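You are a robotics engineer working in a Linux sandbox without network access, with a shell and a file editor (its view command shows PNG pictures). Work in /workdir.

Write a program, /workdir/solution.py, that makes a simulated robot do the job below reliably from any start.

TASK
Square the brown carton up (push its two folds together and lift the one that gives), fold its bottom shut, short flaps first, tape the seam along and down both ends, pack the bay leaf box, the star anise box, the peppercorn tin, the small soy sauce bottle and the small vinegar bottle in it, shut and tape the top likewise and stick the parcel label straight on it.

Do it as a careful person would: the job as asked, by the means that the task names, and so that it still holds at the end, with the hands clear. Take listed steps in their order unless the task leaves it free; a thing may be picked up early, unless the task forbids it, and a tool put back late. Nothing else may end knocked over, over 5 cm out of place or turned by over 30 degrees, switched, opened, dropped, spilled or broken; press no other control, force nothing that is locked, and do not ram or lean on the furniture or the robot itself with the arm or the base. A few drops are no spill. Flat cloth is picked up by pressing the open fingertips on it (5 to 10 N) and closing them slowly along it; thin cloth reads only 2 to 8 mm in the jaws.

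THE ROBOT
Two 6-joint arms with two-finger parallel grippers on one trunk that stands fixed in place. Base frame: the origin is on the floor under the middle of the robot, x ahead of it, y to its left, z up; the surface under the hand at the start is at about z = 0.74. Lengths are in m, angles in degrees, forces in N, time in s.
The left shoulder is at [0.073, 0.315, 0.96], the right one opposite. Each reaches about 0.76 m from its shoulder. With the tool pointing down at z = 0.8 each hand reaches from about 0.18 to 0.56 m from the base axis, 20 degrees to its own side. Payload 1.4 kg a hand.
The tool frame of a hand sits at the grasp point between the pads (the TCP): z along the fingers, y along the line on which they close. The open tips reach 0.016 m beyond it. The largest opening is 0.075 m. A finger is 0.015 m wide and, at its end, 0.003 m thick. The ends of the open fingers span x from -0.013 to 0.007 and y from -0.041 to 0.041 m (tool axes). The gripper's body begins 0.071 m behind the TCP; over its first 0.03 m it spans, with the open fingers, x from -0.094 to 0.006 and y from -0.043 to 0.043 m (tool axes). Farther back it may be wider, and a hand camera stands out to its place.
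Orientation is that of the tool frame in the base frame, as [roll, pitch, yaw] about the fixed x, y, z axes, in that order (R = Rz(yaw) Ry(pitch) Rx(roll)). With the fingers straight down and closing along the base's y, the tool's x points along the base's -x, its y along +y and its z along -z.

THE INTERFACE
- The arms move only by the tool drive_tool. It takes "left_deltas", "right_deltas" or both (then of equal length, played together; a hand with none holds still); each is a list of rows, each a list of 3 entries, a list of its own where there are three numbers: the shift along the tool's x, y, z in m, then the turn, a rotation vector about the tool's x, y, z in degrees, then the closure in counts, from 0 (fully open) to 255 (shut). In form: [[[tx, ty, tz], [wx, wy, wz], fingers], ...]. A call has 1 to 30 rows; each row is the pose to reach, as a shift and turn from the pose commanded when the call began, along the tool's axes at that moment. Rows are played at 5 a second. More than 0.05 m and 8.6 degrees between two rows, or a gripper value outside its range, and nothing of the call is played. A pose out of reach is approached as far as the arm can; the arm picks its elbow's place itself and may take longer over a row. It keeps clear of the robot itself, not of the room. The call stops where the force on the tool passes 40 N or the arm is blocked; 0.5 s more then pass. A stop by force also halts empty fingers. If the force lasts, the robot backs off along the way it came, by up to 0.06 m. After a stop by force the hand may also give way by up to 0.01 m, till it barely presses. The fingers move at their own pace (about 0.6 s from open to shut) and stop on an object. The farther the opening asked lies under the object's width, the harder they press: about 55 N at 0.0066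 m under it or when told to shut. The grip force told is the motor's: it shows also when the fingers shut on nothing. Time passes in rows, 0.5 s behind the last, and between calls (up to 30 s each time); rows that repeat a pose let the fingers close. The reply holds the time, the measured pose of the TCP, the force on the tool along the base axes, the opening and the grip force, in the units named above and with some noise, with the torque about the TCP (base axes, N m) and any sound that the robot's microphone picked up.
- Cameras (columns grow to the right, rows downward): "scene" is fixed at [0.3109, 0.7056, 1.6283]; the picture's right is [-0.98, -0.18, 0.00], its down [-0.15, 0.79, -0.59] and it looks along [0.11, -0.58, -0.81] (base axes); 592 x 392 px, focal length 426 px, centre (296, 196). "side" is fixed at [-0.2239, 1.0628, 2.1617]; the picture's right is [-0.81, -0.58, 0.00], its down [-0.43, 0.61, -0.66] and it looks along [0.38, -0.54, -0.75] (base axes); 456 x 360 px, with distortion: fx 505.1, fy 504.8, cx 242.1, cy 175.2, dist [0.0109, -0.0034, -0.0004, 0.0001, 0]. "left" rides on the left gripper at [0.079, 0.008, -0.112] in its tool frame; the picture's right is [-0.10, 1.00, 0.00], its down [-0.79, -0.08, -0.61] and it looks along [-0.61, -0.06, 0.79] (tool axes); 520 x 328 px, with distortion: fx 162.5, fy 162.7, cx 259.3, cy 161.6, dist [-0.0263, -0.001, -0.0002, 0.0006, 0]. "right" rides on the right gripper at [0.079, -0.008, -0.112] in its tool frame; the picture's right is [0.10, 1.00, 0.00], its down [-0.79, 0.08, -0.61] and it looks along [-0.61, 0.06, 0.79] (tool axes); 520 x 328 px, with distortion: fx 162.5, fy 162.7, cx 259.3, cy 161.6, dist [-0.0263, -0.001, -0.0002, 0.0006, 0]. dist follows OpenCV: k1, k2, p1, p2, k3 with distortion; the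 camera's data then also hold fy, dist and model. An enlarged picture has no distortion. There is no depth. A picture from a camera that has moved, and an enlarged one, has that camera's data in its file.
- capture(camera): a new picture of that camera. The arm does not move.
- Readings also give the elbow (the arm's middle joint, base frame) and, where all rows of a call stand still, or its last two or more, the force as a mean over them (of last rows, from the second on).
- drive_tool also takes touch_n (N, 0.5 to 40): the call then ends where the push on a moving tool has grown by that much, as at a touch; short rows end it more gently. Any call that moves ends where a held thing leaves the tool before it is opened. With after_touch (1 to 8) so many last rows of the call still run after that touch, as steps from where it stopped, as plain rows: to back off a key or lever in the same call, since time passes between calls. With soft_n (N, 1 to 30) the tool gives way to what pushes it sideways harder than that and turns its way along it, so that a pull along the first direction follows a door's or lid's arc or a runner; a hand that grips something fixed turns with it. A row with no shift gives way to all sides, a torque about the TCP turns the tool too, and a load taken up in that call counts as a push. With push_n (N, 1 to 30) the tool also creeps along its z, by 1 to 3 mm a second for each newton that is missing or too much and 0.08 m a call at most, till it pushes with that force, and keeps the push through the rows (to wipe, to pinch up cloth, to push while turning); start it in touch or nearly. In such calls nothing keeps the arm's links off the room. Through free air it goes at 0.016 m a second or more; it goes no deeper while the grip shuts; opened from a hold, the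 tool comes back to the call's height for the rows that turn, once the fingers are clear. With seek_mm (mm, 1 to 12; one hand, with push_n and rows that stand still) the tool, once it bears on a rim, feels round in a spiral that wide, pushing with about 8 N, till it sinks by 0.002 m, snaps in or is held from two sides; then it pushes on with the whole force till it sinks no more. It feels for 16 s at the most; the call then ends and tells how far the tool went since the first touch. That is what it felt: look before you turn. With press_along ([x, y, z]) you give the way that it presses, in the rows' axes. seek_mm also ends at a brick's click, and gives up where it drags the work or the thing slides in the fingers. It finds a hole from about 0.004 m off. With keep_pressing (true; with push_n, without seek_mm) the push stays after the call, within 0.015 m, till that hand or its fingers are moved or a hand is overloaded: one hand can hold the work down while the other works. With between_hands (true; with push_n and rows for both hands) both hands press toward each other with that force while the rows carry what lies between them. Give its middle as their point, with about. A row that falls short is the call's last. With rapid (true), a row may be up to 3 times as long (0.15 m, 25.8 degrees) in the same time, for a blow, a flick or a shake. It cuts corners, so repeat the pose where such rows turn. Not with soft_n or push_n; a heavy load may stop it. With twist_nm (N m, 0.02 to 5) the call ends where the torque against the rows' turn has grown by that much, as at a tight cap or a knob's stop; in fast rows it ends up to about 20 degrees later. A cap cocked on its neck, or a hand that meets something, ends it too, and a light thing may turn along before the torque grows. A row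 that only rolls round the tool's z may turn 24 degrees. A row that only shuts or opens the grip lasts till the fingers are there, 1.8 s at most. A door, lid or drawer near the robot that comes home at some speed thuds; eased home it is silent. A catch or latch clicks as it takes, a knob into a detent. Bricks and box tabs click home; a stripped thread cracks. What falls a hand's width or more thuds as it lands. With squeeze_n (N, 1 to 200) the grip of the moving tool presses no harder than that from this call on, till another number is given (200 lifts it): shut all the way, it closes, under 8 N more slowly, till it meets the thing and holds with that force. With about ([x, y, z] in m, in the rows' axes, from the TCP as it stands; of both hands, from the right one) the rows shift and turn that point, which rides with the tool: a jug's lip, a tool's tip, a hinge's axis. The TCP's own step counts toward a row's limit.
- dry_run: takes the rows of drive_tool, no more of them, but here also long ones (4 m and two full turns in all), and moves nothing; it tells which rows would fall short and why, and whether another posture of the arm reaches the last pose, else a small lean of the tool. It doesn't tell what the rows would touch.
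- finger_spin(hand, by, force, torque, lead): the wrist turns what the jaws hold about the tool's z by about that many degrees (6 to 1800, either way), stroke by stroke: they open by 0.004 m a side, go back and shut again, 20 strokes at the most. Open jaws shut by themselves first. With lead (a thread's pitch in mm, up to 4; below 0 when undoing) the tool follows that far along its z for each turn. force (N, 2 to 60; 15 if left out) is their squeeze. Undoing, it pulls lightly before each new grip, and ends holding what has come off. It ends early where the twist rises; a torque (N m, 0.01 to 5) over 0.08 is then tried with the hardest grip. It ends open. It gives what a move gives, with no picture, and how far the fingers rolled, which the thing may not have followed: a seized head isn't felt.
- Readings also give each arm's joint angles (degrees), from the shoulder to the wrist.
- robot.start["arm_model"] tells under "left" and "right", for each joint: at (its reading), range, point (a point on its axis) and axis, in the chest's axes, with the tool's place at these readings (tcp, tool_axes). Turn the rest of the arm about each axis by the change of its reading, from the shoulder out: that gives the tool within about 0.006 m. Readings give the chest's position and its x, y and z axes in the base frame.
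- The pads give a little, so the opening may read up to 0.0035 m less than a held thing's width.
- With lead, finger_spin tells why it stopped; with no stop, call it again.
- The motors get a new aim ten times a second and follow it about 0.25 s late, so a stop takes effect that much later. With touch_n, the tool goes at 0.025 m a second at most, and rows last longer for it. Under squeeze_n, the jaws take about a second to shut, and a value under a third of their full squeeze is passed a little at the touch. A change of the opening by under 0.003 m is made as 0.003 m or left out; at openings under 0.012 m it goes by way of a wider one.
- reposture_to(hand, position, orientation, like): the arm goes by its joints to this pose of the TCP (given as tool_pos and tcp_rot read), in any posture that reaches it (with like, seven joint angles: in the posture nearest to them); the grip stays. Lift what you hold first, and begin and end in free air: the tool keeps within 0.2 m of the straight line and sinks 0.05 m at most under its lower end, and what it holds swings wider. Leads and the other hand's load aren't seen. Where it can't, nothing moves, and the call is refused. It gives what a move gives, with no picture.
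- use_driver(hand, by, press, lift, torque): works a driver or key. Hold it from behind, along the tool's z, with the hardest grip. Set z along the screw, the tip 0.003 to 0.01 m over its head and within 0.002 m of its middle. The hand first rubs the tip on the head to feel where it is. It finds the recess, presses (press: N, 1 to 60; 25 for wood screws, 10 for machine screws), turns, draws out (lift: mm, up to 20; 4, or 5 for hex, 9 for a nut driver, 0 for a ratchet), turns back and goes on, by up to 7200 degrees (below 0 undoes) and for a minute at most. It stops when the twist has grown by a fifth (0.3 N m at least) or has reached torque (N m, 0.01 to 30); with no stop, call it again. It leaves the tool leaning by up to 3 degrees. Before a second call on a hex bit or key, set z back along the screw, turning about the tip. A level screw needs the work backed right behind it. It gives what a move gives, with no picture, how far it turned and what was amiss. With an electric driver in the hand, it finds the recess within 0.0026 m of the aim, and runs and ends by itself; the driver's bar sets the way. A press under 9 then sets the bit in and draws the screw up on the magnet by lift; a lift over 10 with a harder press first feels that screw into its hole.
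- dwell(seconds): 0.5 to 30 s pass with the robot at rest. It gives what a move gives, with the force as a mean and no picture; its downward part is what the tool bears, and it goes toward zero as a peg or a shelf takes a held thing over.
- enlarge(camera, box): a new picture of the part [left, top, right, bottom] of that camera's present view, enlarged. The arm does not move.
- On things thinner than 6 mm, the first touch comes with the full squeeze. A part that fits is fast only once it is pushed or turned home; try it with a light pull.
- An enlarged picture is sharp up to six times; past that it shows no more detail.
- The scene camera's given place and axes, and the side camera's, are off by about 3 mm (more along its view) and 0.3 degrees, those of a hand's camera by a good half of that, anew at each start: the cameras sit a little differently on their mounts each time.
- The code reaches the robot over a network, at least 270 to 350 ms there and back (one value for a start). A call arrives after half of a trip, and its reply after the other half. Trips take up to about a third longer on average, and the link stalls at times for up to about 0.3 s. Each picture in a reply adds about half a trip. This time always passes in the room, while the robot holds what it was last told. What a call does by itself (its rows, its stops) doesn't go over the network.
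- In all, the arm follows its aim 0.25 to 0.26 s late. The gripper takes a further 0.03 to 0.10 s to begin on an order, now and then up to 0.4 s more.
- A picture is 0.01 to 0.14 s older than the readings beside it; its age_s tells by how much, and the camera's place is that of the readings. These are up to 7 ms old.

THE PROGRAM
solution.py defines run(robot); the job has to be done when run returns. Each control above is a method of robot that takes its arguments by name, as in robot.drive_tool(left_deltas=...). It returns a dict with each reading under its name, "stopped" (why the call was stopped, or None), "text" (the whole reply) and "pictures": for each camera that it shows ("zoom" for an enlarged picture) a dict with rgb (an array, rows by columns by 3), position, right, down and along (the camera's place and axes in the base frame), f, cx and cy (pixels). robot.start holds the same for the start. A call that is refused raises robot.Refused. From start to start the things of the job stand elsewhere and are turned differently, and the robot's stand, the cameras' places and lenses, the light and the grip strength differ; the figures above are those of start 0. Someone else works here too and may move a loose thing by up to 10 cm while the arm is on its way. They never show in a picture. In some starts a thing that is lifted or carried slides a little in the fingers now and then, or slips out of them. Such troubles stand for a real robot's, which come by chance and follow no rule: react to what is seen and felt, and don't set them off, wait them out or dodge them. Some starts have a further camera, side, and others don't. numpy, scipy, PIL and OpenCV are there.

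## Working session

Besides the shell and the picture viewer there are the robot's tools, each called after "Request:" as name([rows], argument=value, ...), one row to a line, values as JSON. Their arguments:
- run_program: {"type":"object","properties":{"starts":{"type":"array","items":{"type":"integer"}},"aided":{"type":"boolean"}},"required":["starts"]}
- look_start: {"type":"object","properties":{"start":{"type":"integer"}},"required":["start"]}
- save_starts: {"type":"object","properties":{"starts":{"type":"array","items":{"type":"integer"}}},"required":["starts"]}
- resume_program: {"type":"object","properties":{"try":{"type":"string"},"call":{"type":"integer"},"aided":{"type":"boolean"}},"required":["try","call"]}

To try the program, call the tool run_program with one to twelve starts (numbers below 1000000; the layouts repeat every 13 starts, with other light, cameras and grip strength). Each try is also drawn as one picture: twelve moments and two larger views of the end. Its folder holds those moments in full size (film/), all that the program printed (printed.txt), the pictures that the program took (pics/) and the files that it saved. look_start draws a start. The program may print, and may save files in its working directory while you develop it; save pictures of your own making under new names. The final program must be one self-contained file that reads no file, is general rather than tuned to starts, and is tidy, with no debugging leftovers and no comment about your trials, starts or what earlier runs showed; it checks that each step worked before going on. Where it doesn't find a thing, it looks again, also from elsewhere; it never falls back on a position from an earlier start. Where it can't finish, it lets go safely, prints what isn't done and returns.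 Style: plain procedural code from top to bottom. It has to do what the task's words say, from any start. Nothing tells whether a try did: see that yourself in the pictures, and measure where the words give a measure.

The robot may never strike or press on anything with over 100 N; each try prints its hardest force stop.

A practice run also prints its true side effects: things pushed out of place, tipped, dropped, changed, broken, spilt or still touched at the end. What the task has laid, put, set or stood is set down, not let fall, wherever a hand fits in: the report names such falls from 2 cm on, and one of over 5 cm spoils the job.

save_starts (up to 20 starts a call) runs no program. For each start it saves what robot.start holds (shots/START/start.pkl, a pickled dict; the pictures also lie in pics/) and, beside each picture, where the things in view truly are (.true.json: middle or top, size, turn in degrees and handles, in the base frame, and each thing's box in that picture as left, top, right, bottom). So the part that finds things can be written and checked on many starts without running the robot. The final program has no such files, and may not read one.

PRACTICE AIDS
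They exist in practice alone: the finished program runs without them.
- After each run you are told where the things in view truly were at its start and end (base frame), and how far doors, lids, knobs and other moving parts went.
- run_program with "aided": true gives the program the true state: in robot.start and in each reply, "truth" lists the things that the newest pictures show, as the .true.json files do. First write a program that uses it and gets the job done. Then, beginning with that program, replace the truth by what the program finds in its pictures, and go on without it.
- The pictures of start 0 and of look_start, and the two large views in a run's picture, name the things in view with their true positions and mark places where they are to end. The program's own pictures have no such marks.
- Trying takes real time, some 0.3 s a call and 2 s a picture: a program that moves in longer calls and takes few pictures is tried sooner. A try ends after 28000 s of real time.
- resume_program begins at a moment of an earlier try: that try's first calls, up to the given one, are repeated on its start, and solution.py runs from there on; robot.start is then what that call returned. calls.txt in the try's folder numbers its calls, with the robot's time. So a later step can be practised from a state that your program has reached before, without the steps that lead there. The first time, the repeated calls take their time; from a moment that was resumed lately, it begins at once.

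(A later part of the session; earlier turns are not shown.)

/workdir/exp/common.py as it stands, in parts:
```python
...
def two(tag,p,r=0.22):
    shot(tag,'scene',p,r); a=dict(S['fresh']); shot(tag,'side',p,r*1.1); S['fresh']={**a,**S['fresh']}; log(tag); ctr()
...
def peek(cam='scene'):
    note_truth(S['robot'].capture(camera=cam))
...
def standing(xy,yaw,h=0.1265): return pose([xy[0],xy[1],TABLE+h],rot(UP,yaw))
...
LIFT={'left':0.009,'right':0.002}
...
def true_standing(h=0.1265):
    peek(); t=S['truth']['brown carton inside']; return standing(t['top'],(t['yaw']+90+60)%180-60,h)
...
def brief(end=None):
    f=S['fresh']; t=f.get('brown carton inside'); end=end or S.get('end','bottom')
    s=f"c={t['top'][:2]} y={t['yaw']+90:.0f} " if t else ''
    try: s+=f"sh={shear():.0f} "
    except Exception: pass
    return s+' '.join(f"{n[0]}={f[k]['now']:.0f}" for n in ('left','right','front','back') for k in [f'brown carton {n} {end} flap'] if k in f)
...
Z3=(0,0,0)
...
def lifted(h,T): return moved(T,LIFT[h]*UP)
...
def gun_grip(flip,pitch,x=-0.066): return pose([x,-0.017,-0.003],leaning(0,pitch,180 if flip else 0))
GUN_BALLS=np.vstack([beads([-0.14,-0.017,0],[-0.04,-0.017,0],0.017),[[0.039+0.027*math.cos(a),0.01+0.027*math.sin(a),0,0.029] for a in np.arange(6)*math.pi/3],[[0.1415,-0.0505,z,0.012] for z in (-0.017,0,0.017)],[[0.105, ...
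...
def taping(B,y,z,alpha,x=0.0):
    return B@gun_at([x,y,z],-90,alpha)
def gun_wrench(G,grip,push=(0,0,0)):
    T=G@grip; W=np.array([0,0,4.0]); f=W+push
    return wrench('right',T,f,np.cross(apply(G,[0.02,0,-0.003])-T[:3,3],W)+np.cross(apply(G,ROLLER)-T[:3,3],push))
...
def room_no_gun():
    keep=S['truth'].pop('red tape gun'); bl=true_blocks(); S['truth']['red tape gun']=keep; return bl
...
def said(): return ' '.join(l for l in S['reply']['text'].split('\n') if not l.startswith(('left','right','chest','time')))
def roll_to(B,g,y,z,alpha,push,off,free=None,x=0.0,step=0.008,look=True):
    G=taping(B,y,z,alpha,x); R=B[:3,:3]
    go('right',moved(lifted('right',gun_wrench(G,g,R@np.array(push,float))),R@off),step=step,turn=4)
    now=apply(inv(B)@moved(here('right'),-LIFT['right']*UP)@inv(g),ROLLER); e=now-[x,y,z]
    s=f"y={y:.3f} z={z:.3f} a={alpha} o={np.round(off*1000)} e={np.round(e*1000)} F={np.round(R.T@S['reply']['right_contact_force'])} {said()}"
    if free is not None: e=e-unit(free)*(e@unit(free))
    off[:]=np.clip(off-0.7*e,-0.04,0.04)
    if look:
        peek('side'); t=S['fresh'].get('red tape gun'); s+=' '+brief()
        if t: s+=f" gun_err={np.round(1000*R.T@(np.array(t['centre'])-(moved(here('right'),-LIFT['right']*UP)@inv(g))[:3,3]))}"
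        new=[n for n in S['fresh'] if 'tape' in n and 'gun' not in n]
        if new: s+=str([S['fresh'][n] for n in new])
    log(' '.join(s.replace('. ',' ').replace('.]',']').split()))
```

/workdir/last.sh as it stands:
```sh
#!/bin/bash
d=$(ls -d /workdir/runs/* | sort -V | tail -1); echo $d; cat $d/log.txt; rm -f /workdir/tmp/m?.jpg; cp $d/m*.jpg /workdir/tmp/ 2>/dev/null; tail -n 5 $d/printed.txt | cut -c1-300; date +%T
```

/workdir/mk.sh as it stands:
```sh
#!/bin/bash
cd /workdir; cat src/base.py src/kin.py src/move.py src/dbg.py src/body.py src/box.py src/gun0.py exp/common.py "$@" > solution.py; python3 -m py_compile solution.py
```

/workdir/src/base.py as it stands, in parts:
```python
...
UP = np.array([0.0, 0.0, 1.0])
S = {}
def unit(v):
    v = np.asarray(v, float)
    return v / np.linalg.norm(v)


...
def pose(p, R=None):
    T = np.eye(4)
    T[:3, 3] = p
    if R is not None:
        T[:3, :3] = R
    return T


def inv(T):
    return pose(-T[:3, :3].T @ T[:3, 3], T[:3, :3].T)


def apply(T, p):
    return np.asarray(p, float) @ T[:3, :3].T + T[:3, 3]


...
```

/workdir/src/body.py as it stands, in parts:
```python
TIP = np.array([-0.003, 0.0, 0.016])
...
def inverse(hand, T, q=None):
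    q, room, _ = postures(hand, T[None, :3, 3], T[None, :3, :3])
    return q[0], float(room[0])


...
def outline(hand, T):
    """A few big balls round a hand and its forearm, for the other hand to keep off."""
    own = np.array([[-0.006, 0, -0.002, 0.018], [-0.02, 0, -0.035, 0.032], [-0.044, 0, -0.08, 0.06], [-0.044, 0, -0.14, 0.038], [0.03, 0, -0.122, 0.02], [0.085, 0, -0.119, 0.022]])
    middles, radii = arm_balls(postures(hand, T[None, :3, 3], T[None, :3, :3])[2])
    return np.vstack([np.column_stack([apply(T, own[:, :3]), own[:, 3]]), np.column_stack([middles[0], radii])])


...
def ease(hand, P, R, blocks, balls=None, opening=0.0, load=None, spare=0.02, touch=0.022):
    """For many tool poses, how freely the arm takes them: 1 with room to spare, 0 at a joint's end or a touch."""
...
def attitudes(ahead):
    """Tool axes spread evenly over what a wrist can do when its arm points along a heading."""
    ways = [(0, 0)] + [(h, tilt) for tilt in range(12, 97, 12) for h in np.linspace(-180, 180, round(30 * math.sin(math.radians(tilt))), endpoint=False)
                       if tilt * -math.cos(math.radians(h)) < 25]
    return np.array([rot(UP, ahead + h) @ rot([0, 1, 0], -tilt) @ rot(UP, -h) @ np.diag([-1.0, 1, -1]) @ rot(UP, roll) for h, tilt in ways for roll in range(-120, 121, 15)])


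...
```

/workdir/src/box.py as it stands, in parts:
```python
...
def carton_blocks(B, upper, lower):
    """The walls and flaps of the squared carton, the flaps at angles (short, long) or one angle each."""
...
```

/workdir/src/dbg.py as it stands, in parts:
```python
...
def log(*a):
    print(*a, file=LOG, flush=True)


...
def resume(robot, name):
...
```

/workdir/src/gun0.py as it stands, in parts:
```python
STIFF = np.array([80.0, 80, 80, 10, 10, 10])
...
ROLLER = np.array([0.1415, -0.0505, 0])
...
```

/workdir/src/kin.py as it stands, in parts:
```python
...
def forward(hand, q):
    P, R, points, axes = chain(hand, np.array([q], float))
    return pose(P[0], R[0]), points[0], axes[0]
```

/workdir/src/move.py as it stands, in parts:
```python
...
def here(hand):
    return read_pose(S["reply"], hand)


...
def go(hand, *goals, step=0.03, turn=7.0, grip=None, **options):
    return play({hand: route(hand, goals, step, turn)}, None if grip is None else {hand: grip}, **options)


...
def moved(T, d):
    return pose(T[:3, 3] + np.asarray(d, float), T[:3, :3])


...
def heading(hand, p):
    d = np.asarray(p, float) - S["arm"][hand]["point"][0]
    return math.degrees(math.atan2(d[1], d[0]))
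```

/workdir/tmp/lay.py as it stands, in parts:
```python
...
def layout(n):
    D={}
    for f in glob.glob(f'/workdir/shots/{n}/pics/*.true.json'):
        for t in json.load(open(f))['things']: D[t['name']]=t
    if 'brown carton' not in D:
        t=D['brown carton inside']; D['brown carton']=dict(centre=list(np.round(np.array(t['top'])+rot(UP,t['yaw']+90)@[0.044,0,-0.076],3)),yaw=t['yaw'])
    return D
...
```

Request:
resume_program(try="060_start13", call=312, aided=true)

```text
start 13: the program ran to its end; ended at 599 s after 38 calls; force stops 0; side effects: padala gun is still touched; picture: runs/062_start13/film.png
truly, at the start (base frame, m): brown carton middle [0.419, 0.047, 0.742], turned -91.0 degrees; bay leaf box middle [0.67, 0.404, 0.76], turned 139.0 degrees; brown carton inside top [0.375, 0.048, 0.818], turned -91.0 degrees; star anise box middle [0.585, 0.306, 0.764], turned 139.0 degrees; peppercorn tin middle [0.497, 0.33, 0.772], turned 139.0 degrees; small soy sauce bottle middle [0.633, 0.49, 0.784], turned 139.0 degrees; small vinegar bottle middle [0.564, 0.411, 0.784], turned 139.0 degrees; parcel label middle [0.461, -0.459, 0.815], turned -94.0 degrees; brown carton back bottom flap middle [0.327, -0.1, 0.751], turned to 0.0 degrees (shut 90.0, open 0.0); brown carton front bottom flap middle [0.331, 0.049, 0.742], turned to 0.0 degrees (shut 90.0, open 0.0); brown carton left bottom flap middle [0.335, 0.084, 0.748], turned to 0.0 degrees (shut 90.0, open 0.0); brown carton back wall middle [0.416, -0.103, 0.751], turned to 178.0 degrees (shut 90.0, open 0.0); brown carton left wall middle [0.42, 0.082, 0.748], turned to 2.0 degrees (shut 90.0, open 0.0); brown carton back top flap middle [0.504, -0.105, 0.751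], turned to 0.0 degrees (shut 90.0, open 0.0); brown carton front top flap middle [0.508, 0.045, 0.742], turned to 0.0 degrees (shut 90.0, open 0.0); brown carton left top flap middle [0.505, 0.08, 0.748], turned to 0.0 degrees (shut 90.0, open 0.0)
truly, at the end (base frame, m): brown carton middle [0.4, -0.083, 0.866], turned -65.0 degrees; bay leaf box middle [0.67, 0.404, 0.76], turned 139.0 degrees; brown carton inside top [0.47, -0.051, 0.911], turned -65.0 degrees; star anise box middle [0.585, 0.306, 0.764], turned 139.0 degrees; peppercorn tin middle [0.497, 0.33, 0.772], turned 139.0 degrees; small soy sauce bottle middle [0.633, 0.49, 0.784], turned 139.0 degrees; small vinegar bottle middle [0.564, 0.411, 0.784], turned 139.0 degrees; parcel label middle [0.461, -0.459, 0.815], turned -94.0 degrees; red tape gun middle [0.495, -0.118, 1.08], turned -88.0 degrees; brown carton back bottom flap middle [0.506, -0.037, 0.917], turned to 90.3 degrees (shut 90.0, open 0.0); brown carton front bottom flap middle [0.435, -0.067, 0.917], turned to 90.3 degrees (shut 90.0, open 0.0); brown carton right bottom flap middle [0.501, -0.119, 0.913], turned to 90.0 degrees (shut 90.0, open 0.0); brown carton left bottom flap middle [0.439, 0.015, 0.912], turned to 91.6 degrees (shut 90.0, open 0.0); brown carton back wall middle [0.541, -0.021, 0.866], turned to 90.9 degrees (shut 90.0, open 0.0); brown carton right wall middle [0.517, -0.154, 0.866], turned to 89.1 degrees (shut 90.0, open 0.0); brown carton left wall middle [0.424, 0.049, 0.866], turned to 89.1 degrees (shut 90.0, open 0.0)
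truly, parts that move: brown carton back bottom flap turns from 90 (shut) to 0 (open) degrees: 0 at the start, 0 to 90.3 on the way, 90.3 at the end; brown carton front bottom flap turns from 90 (shut) to 0 (open) degrees: 0 at the start, 0 to 90.3 on the way, 90.3 at the end; brown carton left bottom flap turns from 90 (shut) to 0 (open) degrees: 0 at the start, 0 to 91.6 on the way, 91.6 at the end; brown carton back wall turns from 90 (shut) to 0 (open) degrees: 178 at the start, 90.9 to 178 on the way, 90.9 at the end; brown carton left wall turns from 90 (shut) to 0 (open) degrees: 2 at the start, 2 to 89.1 on the way, 89.1 at the end; brown carton back top flap turns from 90 (shut) to 0 (open) degrees: 0 at the start, 0 to 3.8 on the way, 3.8 at the end; brown carton front top flap turns from 90 (shut) to 0 (open) degrees: 0 at the start, 0 to 0 on the way, 0 at the end; brown carton left top flap turns from 90 (shut) to 0 (open) degrees: 0 at the start, 0 to 1.1 on the way, 1.1 at the end
```

```bash
cd /workdir && ./last.sh | sed 's/sh=[0-9]* l=92 r=90 //'
```

```text
/workdir/runs/062_start13
resumed at 548.3 state of 547.0
y=0.090 z=0.072 a=85 o=[3 0 0] e=[ 2 3 -0] F=[-4 -1 -4]
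y=0.090 z=0.072 a=100 o=[ 2 -2 0] e=[ 6 -3 3] F=[3 2 1] heard: rip
y=0.090 z=0.072 a=112 o=[-3 -0 0] e=[ 3 -3 5] F=[5 0 3] heard: rip
y=0.090 z=0.072 a=120 o=[-5 2 0] e=[ 1 -2 5] F=[3 0 3]
y=0.090 z=0.072 a=128 o=[-5 3 0] e=[-3 1 5] F=[1 1 3]
y=0.090 z=0.072 a=136 o=[-4 2 0] e=[ 0 -1 7] F=[-1 1 2]
y=0.090 z=0.072 a=144 o=[-4 3 0] e=[ 6 -4 23] F=[-2 0 7]
y=0.090 z=0.072 a=152 o=[-8 5 0] e=[11 -5 41] F=[-1 -2 8]
y=0.090 z=0.100 a=152 o=[-16 9 0] e=[-0 2 20] F=[ 3 -1 -1] c=[0.47, -0.051] y=25 f=90 b=90 gun_err=[ -8 -11 -11]
y=0.050 z=0.100 a=90 o=[-15 8 -14] e=[-14 8 -10] F=[-1 -1 -6] c=[0.47, -0.051] y=25 f=90 b=90 gun_err=[-9 -9 -6]
y=-0.090 z=0.100 a=70 o=[-5 2 -7] e=[-8 4 -5] F=[-1 1 -2] heard: snap c=[0.47, -0.051] y=25 f=90 b=90 gun_err=[-8 -3 -5]
y=-0.090 z=0.080 a=70 o=[-0 -1 -3] e=[-1 3 3] F=[ 1 2 -0] c=[0.47, -0.051] y=25 f=90 b=90 gun_err=[-8 -2 -5]
y=-0.090 z=0.072 a=70 o=[ 0 -3 -5] e=[-0 1 1] F=[ 1 0 -1]
y=-0.080 z=0.072 a=70 o=[ 0 -4 -5] e=[ 0 -2 -1] F=[ 0 -0 -2]
y=-0.090 z=0.072 a=70 o=[ 0 -3 -5] e=[-1 3 -4] F=[-1 1 -4]
y=-0.080 z=0.072 a=70 o=[ 1 -5 -5] e=[-2 -3 -4] F=[-2 -2 -5]
y=-0.090 z=0.072 a=70 o=[ 3 -3 -5] e=[-1 3 -4] F=[-2 1 -2]
y=-0.080 z=0.072 a=70 o=[ 3 -5 -5] e=[-0 -5 -5] F=[-4 -1 -3]
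y=-0.090 z=0.072 a=70 o=[ 4 -1 -5] e=[-0 3 -5] F=[-1 1 -2]
y=-0.080 z=0.072 a=70 o=[ 4 -4 -5] e=[ 0 -4 -5] F=[-4 -2 -3]
y=-0.090 z=0.072 a=70 o=[ 4 -1 -5] e=[ 0 4 -6] F=[-1 1 1]
y=-0.080 z=0.072 a=70 o=[ 4 -3 -5] e=[ 0 -4 -6] F=[-2 -1 -1]
y=-0.090 z=0.072 a=70 o=[ 3 -1 -5] e=[-0 4 -6] F=[-1 1 2]
y=-0.080 z=0.072 a=70 o=[ 3 -3 -5] e=[-0 -3 -6] F=[-1 -1 1]
y=-0.060 z=0.072 a=70 o=[ 4 -1 -5] e=[-2 -6 -7] F=[-5 -1 -2]
end
   truth c=[0.4, -0.083, 0.866] yaw=-65.0 tilt=90 z=[0.816, 0.917] bbf=90 Fbf=90 rbf=90 lbf=92 bw=91 rw=89 lw=89
17:11:32
```

View /workdir/runs/062_start13/m0.jpg

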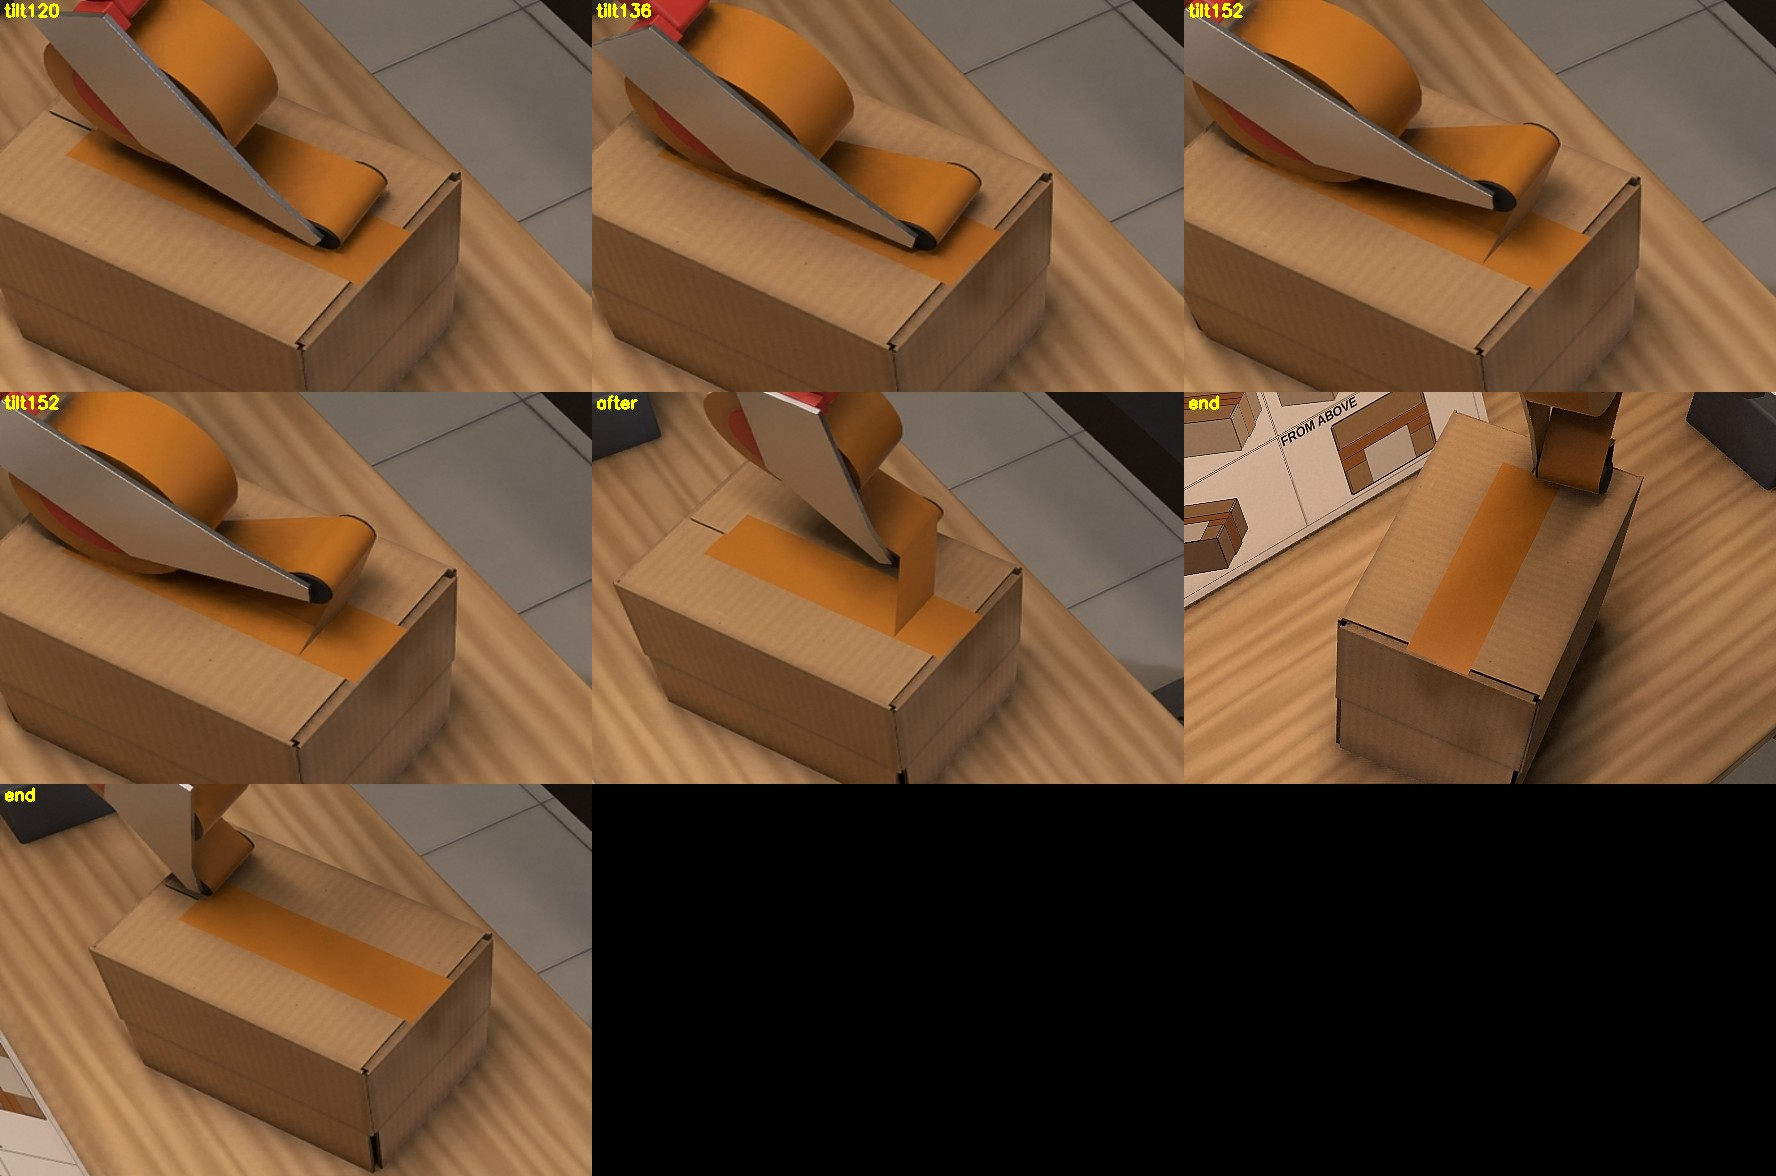

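```bash
cd /workdir && tail -n 1 runs/062_start13/calls.txt && python3 - <<'EOF'
s=open('exp/common.py').read()
a=s.index("def roll_to(")
s=s[:a]+'''def true_roller(B,g):
    t=S['fresh'].get('red tape gun')
    if not t: return None
    G=here('right')@inv(g); c=np.array(t['centre']); d=np.array(t['handles'][0])-c
    R=Rot.align_vectors([unit(d),G[:3,2]],[unit([-0.094,-0.017,0]),[0,0,1]],[100,1])[0].as_matrix()
    return apply(inv(B),c+R@ROLLER)
def roll_to(B,g,y,z,alpha,push,off,free=None,x=0.0,step=0.008,look=True):
    G=taping(B,y,z,alpha,x); R=B[:3,:3]
    go('right',moved(lifted('right',gun_wrench(G,g,R@np.array(push,float))),R@off),step=step,turn=4)
    now=apply(inv(B)@moved(here('right'),-LIFT['right']*UP)@inv(g),ROLLER); e=now-[x,y,z]
    q=inverse('right',S['cmd']['right'])[0]; qm=inverse('right',here('right'))[0]; F,p,a=forward('right',qm); Gm=F@inv(g)
    tau=STIFF*np.radians(q-qm)-np.cross(a,apply(Gm,[0.02,0,-0.003])-p)@[0,0,4.0]; J=np.cross(a,apply(Gm,ROLLER)-p); w=1/np.array([0.7,0.7,0.7,0.1,0.1,0.1])
    f=R.T@np.linalg.lstsq(J*w[:,None],tau*w,rcond=None)[0]
    s=f"y={y:.3f} z={z:.3f} a={alpha} o={np.round(off*1000)} e={np.round(e*1000)} f={f.round(1)} {said()}"
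    if free is not None: e=e-unit(free)*(e@unit(free))
    off[:]=np.clip(off-0.7*e,-0.04,0.04)
    if look:
        peek('side'); s+=' '+brief().split(' sh')[0]; p=true_roller(B,g)
        if p is not None: s+=f" true={np.round(1000*p)}"
    log(' '.join(s.replace('. ',' ').replace('.]',']').split()))
'''
open('exp/common.py','w').write(s)
EOF
cat > exp/g7.py <<'EOF'

def run(robot):
    resume(robot,'062_start13'); B=true_standing(); g=gun_grip(1,10); off=np.array([0.003,0,-0.003]); c=apply(B,[0,-0.06,0.08]); Y=0.1255; Z=0.066
    roll_to(B,g,-0.09,0.09,70,Z3,off); x=-true_roller(B,g)[0]
    roll_to(B,g,-0.09,0.09,70,Z3,off,x=x); roll_to(B,g,-0.09,0.075,70,Z3,off,x=x)
    for f in (0,1,2,3,4,5):
        roll_to(B,g,-0.09,0.070,70,(0,0,-f),off,UP,x,look=False);  roll_to(B,g,-0.075,0.070,70,(0,0,-f),off,UP,x)
    roll_to(B,g,-0.05,0.070,70,(0,0,-f),off,UP,x)
    two('end',c,0.12)
EOF
./mk.sh exp/g7.py
```

```text
350 598.7 s enlarge
```

Request:
resume_program(try="062_start13", call=350, aided=true)

```text
start 13: the program ran to its end; ended at 627 s after 29 calls; force stops 0; side effects: padala gun is still touched; picture: runs/063_start13/film.png
truly, at the start (base frame, m): brown carton middle [0.419, 0.047, 0.742], turned -91.0 degrees; bay leaf box middle [0.67, 0.404, 0.76], turned 139.0 degrees; brown carton inside top [0.375, 0.048, 0.818], turned -91.0 degrees; star anise box middle [0.585, 0.306, 0.764], turned 139.0 degrees; peppercorn tin middle [0.497, 0.33, 0.772], turned 139.0 degrees; small soy sauce bottle middle [0.633, 0.49, 0.784], turned 139.0 degrees; small vinegar bottle middle [0.564, 0.411, 0.784], turned 139.0 degrees; parcel label middle [0.461, -0.459, 0.815], turned -94.0 degrees; brown carton back bottom flap middle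 [0.327, -0.1, 0.751], turned to 0.0 degrees (shut 90.0, open 0.0); brown carton front bottom flap middle [0.331, 0.049, 0.742], turned to 0.0 degrees (shut 90.0, open 0.0); brown carton left bottom flap middle [0.335, 0.084, 0.748], turned to 0.0 degrees (shut 90.0, open 0.0); brown carton back wall middle [0.416, -0.103, 0.751], turned to 178.0 degrees (shut 90.0, open 0.0); brown carton left wall middle [0.42, 0.082, 0.748], turned to 2.0 degrees (shut 90.0, open 0.0); brown carton back top flap middle [0.504, -0.105, 0.751], turned to 0.0 degrees (shut 90.0, open 0.0); brown carton front top flap middle [0.508, 0.045, 0.742], turned to 0.0 degrees (shut 90.0, open 0.0); brown carton left top flap middle [0.505, 0.08, 0.748], turned to 0.0 degrees (shut 90.0, open 0.0)
truly, at the end (base frame, m): brown carton middle [0.4, -0.083, 0.866], turned -65.0 degrees; bay leaf box middle [0.67, 0.404, 0.76], turned 139.0 degrees; brown carton inside top [0.47, -0.051, 0.911], turned -65.0 degrees; star anise box middle [0.585, 0.306, 0.764], turned 139.0 degrees; peppercorn tin middle [0.497, 0.33, 0.772], turned 139.0 degrees; small soy sauce bottle middle [0.633, 0.49, 0.784], turned 139.0 degrees; small vinegar bottle middle [0.564, 0.411, 0.784], turned 139.0 degrees; parcel label middle [0.461, -0.459, 0.815], turned -94.0 degrees; red tape gun middle [0.51, -0.097, 1.08], turned -87.0 degrees; brown carton back bottom flap middle [0.506, -0.037, 0.917], turned to 90.3 degrees (shut 90.0, open 0.0); brown carton front bottom flap middle [0.435, -0.067, 0.917], turned to 90.2 degrees (shut 90.0, open 0.0); brown carton right bottom flap middle [0.502, -0.119, 0.913], turned to 89.9 degrees (shut 90.0, open 0.0); brown carton left bottom flap middle [0.44, 0.015, 0.912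], turned to 91.6 degrees (shut 90.0, open 0.0); brown carton back wall middle [0.541, -0.021, 0.866], turned to 90.9 degrees (shut 90.0, open 0.0); brown carton right wall middle [0.517, -0.154, 0.866], turned to 89.1 degrees (shut 90.0, open 0.0); brown carton left wall middle [0.424, 0.05, 0.866], turned to 89.1 degrees (shut 90.0, open 0.0)
truly, parts that move: brown carton back bottom flap turns from 90 (shut) to 0 (open) degrees: 0 at the start, 0 to 90.3 on the way, 90.3 at the end; brown carton front bottom flap turns from 90 (shut) to 0 (open) degrees: 0 at the start, 0 to 90.3 on the way, 90.2 at the end; brown carton left bottom flap turns from 90 (shut) to 0 (open) degrees: 0 at the start, 0 to 91.6 on the way, 91.6 at the end; brown carton back wall turns from 90 (shut) to 0 (open) degrees: 178 at the start, 90.9 to 178 on the way, 90.9 at the end; brown carton left wall turns from 90 (shut) to 0 (open) degrees: 2 at the start, 2 to 89.1 on the way, 89.1 at the end; brown carton back top flap turns from 90 (shut) to 0 (open) degrees: 0 at the start, 0 to 3.8 on the way, 0.5 at the end; brown carton front top flap turns from 90 (shut) to 0 (open) degrees: 0 at the start, 0 to 0 on the way, 0 at the end; brown carton left top flap turns from 90 (shut) to 0 (open) degrees: 0 at the start, 0 to 1.1 on the way, 1.1 at the end
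```

```bash
cd /workdir && ./last.sh
```

```text
/workdir/runs/063_start13
resumed at 598.7 state of 597.9
y=-0.090 z=0.090 a=70 o=[ 3 0 -3] e=[ 3 4 -10] f=[-1.2 0.3 1.5] c=[0.47, -0.051] y=25 true=[-25 -96 77]
y=-0.090 z=0.090 a=70 o=[ 1 -3 4] e=[1 0 5] f=[ 0.1 -0.2 -0.6] c=[0.47, -0.051] y=25 true=[ -1 -100 91]
y=-0.090 z=0.075 a=70 o=[ 0 -3 0] e=[1 0 5] f=[ 1.7 -0.6 -1.6] c=[0.47, -0.051] y=25 true=[ -2 -100 77]
y=-0.090 z=0.070 a=70 o=[-0 -4 -4] e=[0 0 1] f=[ 1.7 -0.6 -1.7]
y=-0.075 z=0.070 a=70 o=[-0 -4 -4] e=[-0 -3 1] f=[ 1.1 -0.4 -1.2] c=[0.47, -0.051] y=25 true=[ -3 -89 68]
y=-0.090 z=0.070 a=70 o=[-0 -2 -4] e=[-0 4 -1] f=[ 1.1 -0.5 -2.1] heard: rip
y=-0.075 z=0.070 a=70 o=[ 0 -5 -4] e=[-1 -4 -2] f=[ 0.7 -0.3 -1.7] c=[0.47, -0.051] y=25 true=[ -3 -91 66]
y=-0.090 z=0.070 a=70 o=[ 1 -1 -4] e=[-1 4 -2] f=[ 1.3 -0.5 -3.2]
y=-0.075 z=0.070 a=70 o=[ 2 -4 -4] e=[-2 -5 -2] f=[ 1.1 -0.3 -3 ] c=[0.47, -0.051] y=25 true=[ -4 -94 66]
y=-0.090 z=0.070 a=70 o=[ 3 -1 -4] e=[-1 5 -3] f=[ 1.5 -0.5 -4.5] heard: rip
y=-0.075 z=0.070 a=70 o=[ 4 -4 -4] e=[-1 -7 -3] f=[ 1 -0.3 -3.9] c=[0.47, -0.051] y=25 true=[ -5 -95 66]
y=-0.090 z=0.070 a=70 o=[ 4 0 -4] e=[-0 5 -4] f=[ 1.5 -0.4 -5.4]
y=-0.075 z=0.070 a=70 o=[ 4 -3 -4] e=[-0 -6 -4] f=[ 1 -0.1 -4.8] c=[0.47, -0.051] y=25 true=[ -4 -96 66]
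y=-0.090 z=0.070 a=70 o=[ 4 2 -4] e=[ 1 5 -4] f=[ 1.3 -0.3 -6.1]
y=-0.075 z=0.070 a=70 o=[ 4 -2 -4] e=[ 0 -6 -4] f=[ 0.3 -0 -5.2] c=[0.47, -0.051] y=25 true=[ -2 -97 66]
y=-0.050 z=0.070 a=70 o=[ 4 3 -4] e=[-1 -5 -5] f=[ 0.2 0.4 -5.1] heard: rip c=[0.47, -0.051] y=25 true=[ -4 -71 65]
end
   truth c=[0.4, -0.083, 0.866] yaw=-65.0 tilt=90 z=[0.816, 0.917] bbf=90 Fbf=90 rbf=90 lbf=92 bw=91 rw=89 lw=89
17:14:53
```

View /workdir/runs/063_start13/m0.jpg

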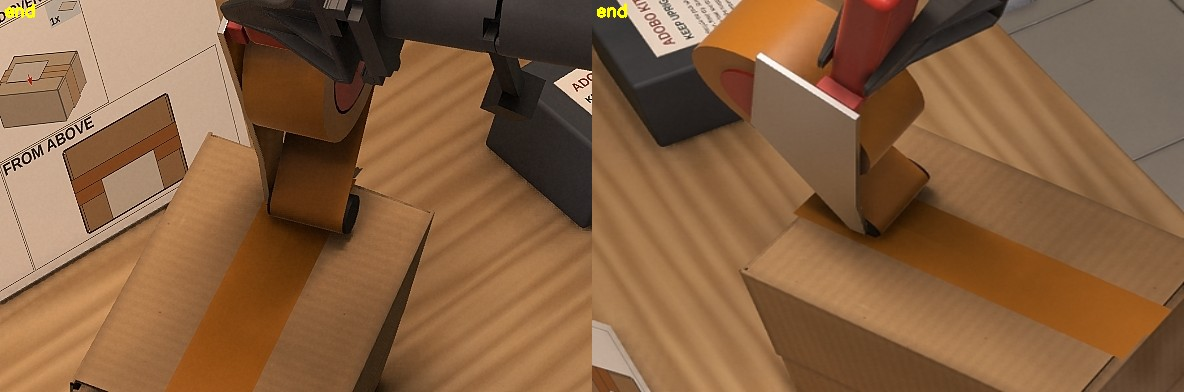

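```bash
cd /workdir && cat > tmp/q.py <<'EOF'
exec(open('/workdir/tmp/lay.py').read().split("if __name__")[0])
S['truth']=layout(0); room=room_no_gun()
g=gun_grip(1,10)
def gun_outline(G): return np.vstack([outline('right',G@g),np.column_stack([apply(G,GUN_BALLS[:,:3]),GUN_BALLS[:,3]])])
for h0 in (0.1265,0.054):
  for xy,yaw in (((0.47,-0.053),24),((0.45,-0.04),35),((0.45,-0.04),45),((0.45,-0.04),55),((0.42,-0.08),45)):
    B=standing(xy,yaw,h0); bl=room+carton_blocks(B,(90,90),(0,0) if h0>0.1 else (90,90))
    for al in (50,70):
        Gs=[taping(B,y,z,a) for y,z,a in ((0.03,0.066,70),(0.08,0.066,al),(0.135,0.066,al),(0.13,0.03,al),(0.13,0.0,al),(0.15,0,75))]
        m=min(inverse('right',G@g)[1] for G in Gs+[taping(B,-0.14,0,90),taping(B,-0.125,0.07,90)])
        balls=np.vstack([gun_outline(G) for G in Gs]); out=[]
        for x in (-0.058,0.058):
            best=(-9,)
            for y in (0.0,0.04,0.08):
                p=apply(B,[x,y,0.056]); R=attitudes(heading('left',p)); R=R[R[:,2,2]<-0.3]
                sc=ease('left',p-R@TIP,R,bl,balls,0.0,spare=0.04); k=sc.argmax()
                if sc[k]>best[0]: best=(round(sc[k],2),y,(B[:3,:3].T@R[k][:,2]).round(2),inverse('left',pose(p-R[k]@TIP,R[k]))[0].round())
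            out.append(best)
        print(h0,xy,yaw,'a',al,'m',round(m),'near',*out[0][:3],'far',*out[1])
EOF
time python3 tmp/q.py
```

```text
0.1265 (0.47, -0.053) 24 a 50 m 35 near -0.41 0.08 [ 0.46 -0.83 -0.31] far -0.39 0.08 [-0.34 -0.89 -0.31] [  9.  40. 103.   3.  22. 122.]
0.1265 (0.47, -0.053) 24 a 70 m 47 near 0.25 0.0 [ 0.59 -0.75 -0.31] far 0.46 0.08 [-0.37 -0.64 -0.67] [ 16.  54.  46.  69.  43. -10.]
0.1265 (0.45, -0.04) 35 a 50 m 41 near -0.5 0.08 [-0.83 -0.24 -0.5 ] far 0.21 0.08 [-0.46 -0.73 -0.5 ] [  9.  31. 107.  23.  32. 109.]
0.1265 (0.45, -0.04) 35 a 70 m 54 near 0.21 0.04 [ 0.6  -0.74 -0.31] far 0.49 0.04 [-0.52 -0.54 -0.67] [18. 54. 48. 68. 43.  3.]
0.1265 (0.45, -0.04) 45 a 50 m 48 near -0.52 0.08 [-0.52 -0.27 -0.81] far 0.48 0.08 [-0.59 -0.63 -0.5 ] [12. 32. 95. 31. 33. 21.]
0.1265 (0.45, -0.04) 45 a 70 m 48 near 0.17 0.08 [ 0.05 -0.95 -0.31] far 0.5 0.04 [-0.44 -0.39 -0.81] [21. 47. 54. 66. 56.  6.]
0.1265 (0.45, -0.04) 55 a 50 m 39 near -0.42 0.0 [-0.94 -0.15 -0.31] far 0.52 0.04 [-0.51 -0.3  -0.81] [21. 44. 61. 63. 56. 20.]
0.1265 (0.45, -0.04) 55 a 70 m 39 near 0.17 0.08 [ 0.07 -0.95 -0.31] far 0.52 0.04 [-0.51 -0.3  -0.81] [21. 44. 61. 63. 56. 20.]
0.1265 (0.42, -0.08) 45 a 50 m 42 near -0.45 0.0 [-0.92 -0.23 -0.31] far 0.5 0.04 [-0.65 -0.37 -0.67] [23. 51. 56. 65. 43. 17.]
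0.1265 (0.42, -0.08) 45 a 70 m 42 near 0.22 0.08 [ 0.15 -0.94 -0.31] far 0.52 0.04 [-0.48 -0.34 -0.81] [26. 47. 56. 65. 56. 20.]
0.054 (0.47, -0.053) 24 a 50 m 35 near -0.5 0.08 [-0.8  -0.51 -0.31] far -0.4 0.08 [-0.25 -0.53 -0.81] [ 15.  44.  84.  42.  55. 107.]
0.054 (0.47, -0.053) 24 a 70 m 47 near 0.03 0.08 [ 0.07 -0.95 -0.31] far 0.46 0.08 [-0.37 -0.64 -0.67] [ 16.  56.  59.  54.  43. -10.]
0.054 (0.45, -0.04) 35 a 50 m 41 near -0.51 0.04 [-0.91 -0.29 -0.31] far 0.44 0.08 [-0.32 -0.67 -0.67] [17. 34. 99. 22. 48. -5.]
0.054 (0.45, -0.04) 35 a 70 m 52 near -0.16 0.08 [ 0.44 -0.84 -0.31] far 0.49 0.08 [-0.63 -0.39 -0.67] [ 16.  65.  43.  80.  43. -19.]
0.054 (0.45, -0.04) 45 a 50 m 42 near -0.5 0.04 [-0.94 -0.11 -0.31] far 0.48 0.08 [-0.59 -0.63 -0.5 ] [ 12.  40. 100.  18.  33.  21.]
0.054 (0.45, -0.04) 45 a 70 m 42 near -0.12 0.08 [ 0.45 -0.84 -0.31] far 0.52 0.08 [-0.4  -0.09 -0.91] [24. 59. 47. 78. 66. -9.]
0.054 (0.45, -0.04) 55 a 50 m 33 near -0.42 0.0 [-0.94 -0.15 -0.31] far 0.52 0.04 [-0.51 -0.3  -0.81] [21. 47. 73. 49. 56. 20.]
0.054 (0.45, -0.04) 55 a 70 m 33 near -0.15 0.08 [ 0.46 -0.83 -0.31] far 0.53 0.08 [-0.41 -0.   -0.91] [ 26.  55.  54.  75.  66. -10.]
0.054 (0.42, -0.08) 45 a 50 m 32 near -0.45 0.0 [-0.92 -0.23 -0.31] far 0.5 0.0 [-0.65 -0.36 -0.67] [24. 66. 44. 61. 43. 18.]
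0.054 (0.42, -0.08) 45 a 70 m 31 near -0.2 0.08 [-0.25 -0.92 -0.31] far 0.54 0.08 [-0.4  -0.04 -0.91] [31. 58. 47. 78. 66. -9.]
real	1m1.628s
user	1m6.782s
sys	0m1.638s
```

```bash
cd /workdir && ls && ls exp src runs | head -150 && wc -l src/*.py exp/common.py
```

```text
__pycache__
exp
last.sh
mk.sh
pics
runs
shots
solution.py
src
start0
tmp
exp:
b1.py
common.py
e1.py
e2.py
e3.py
e4.py
f1.py
f10.py
f11.py
f12.py
f2.py
f3.py
f4.py
f5.py
f6.py
f7.py
f8.py
f9.py
g1.py
g2.py
g3.py
g4.py
g5.py
g6.py
g7.py
s1.py
s2.py
s3.py
s4.py
s5.py
s6.py
s7.py
t1.py
t2.py
t3.py
t4.py
t5.py

runs:
002_start0
003_start0
004_start0
005_start0
006_start0
007_start0
008_start0
009_start0
010_start0
011_start0
012_start0
013_start0
014_start0
015_start0
016_start0
017_start0
018_start0
019_start0
020_start0
021_start0
022_start0
023_start0
024_start0
025_start0
026_start0
027_start0
028_start0
029_start0
030_start13
030_start26
031_start0
032_start13
033_start13
034_start13
035_start13
036_start13
037_start13
038_start13
039_start13
040_start13
041_start13
042_start13
043_start13
044_start13
045_start13
046_start13
047_start13
048_start13
049_start13
050_start13
051_start13
052_start13
053_start13
054_start13
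055_start13
056_start13
057_start13
058_start13
059_start13
060_start13
061_start13
062_start13
063_start13

src:
base.py
body.py
box.py
dbg.py
gun0.py
kin.py
move.py
   55 src/base.py
  191 src/body.py
   32 src/box.py
  102 src/dbg.py
   28 src/gun0.py
   36 src/kin.py
  112 src/move.py
  337 exp/common.py
  893 total
```

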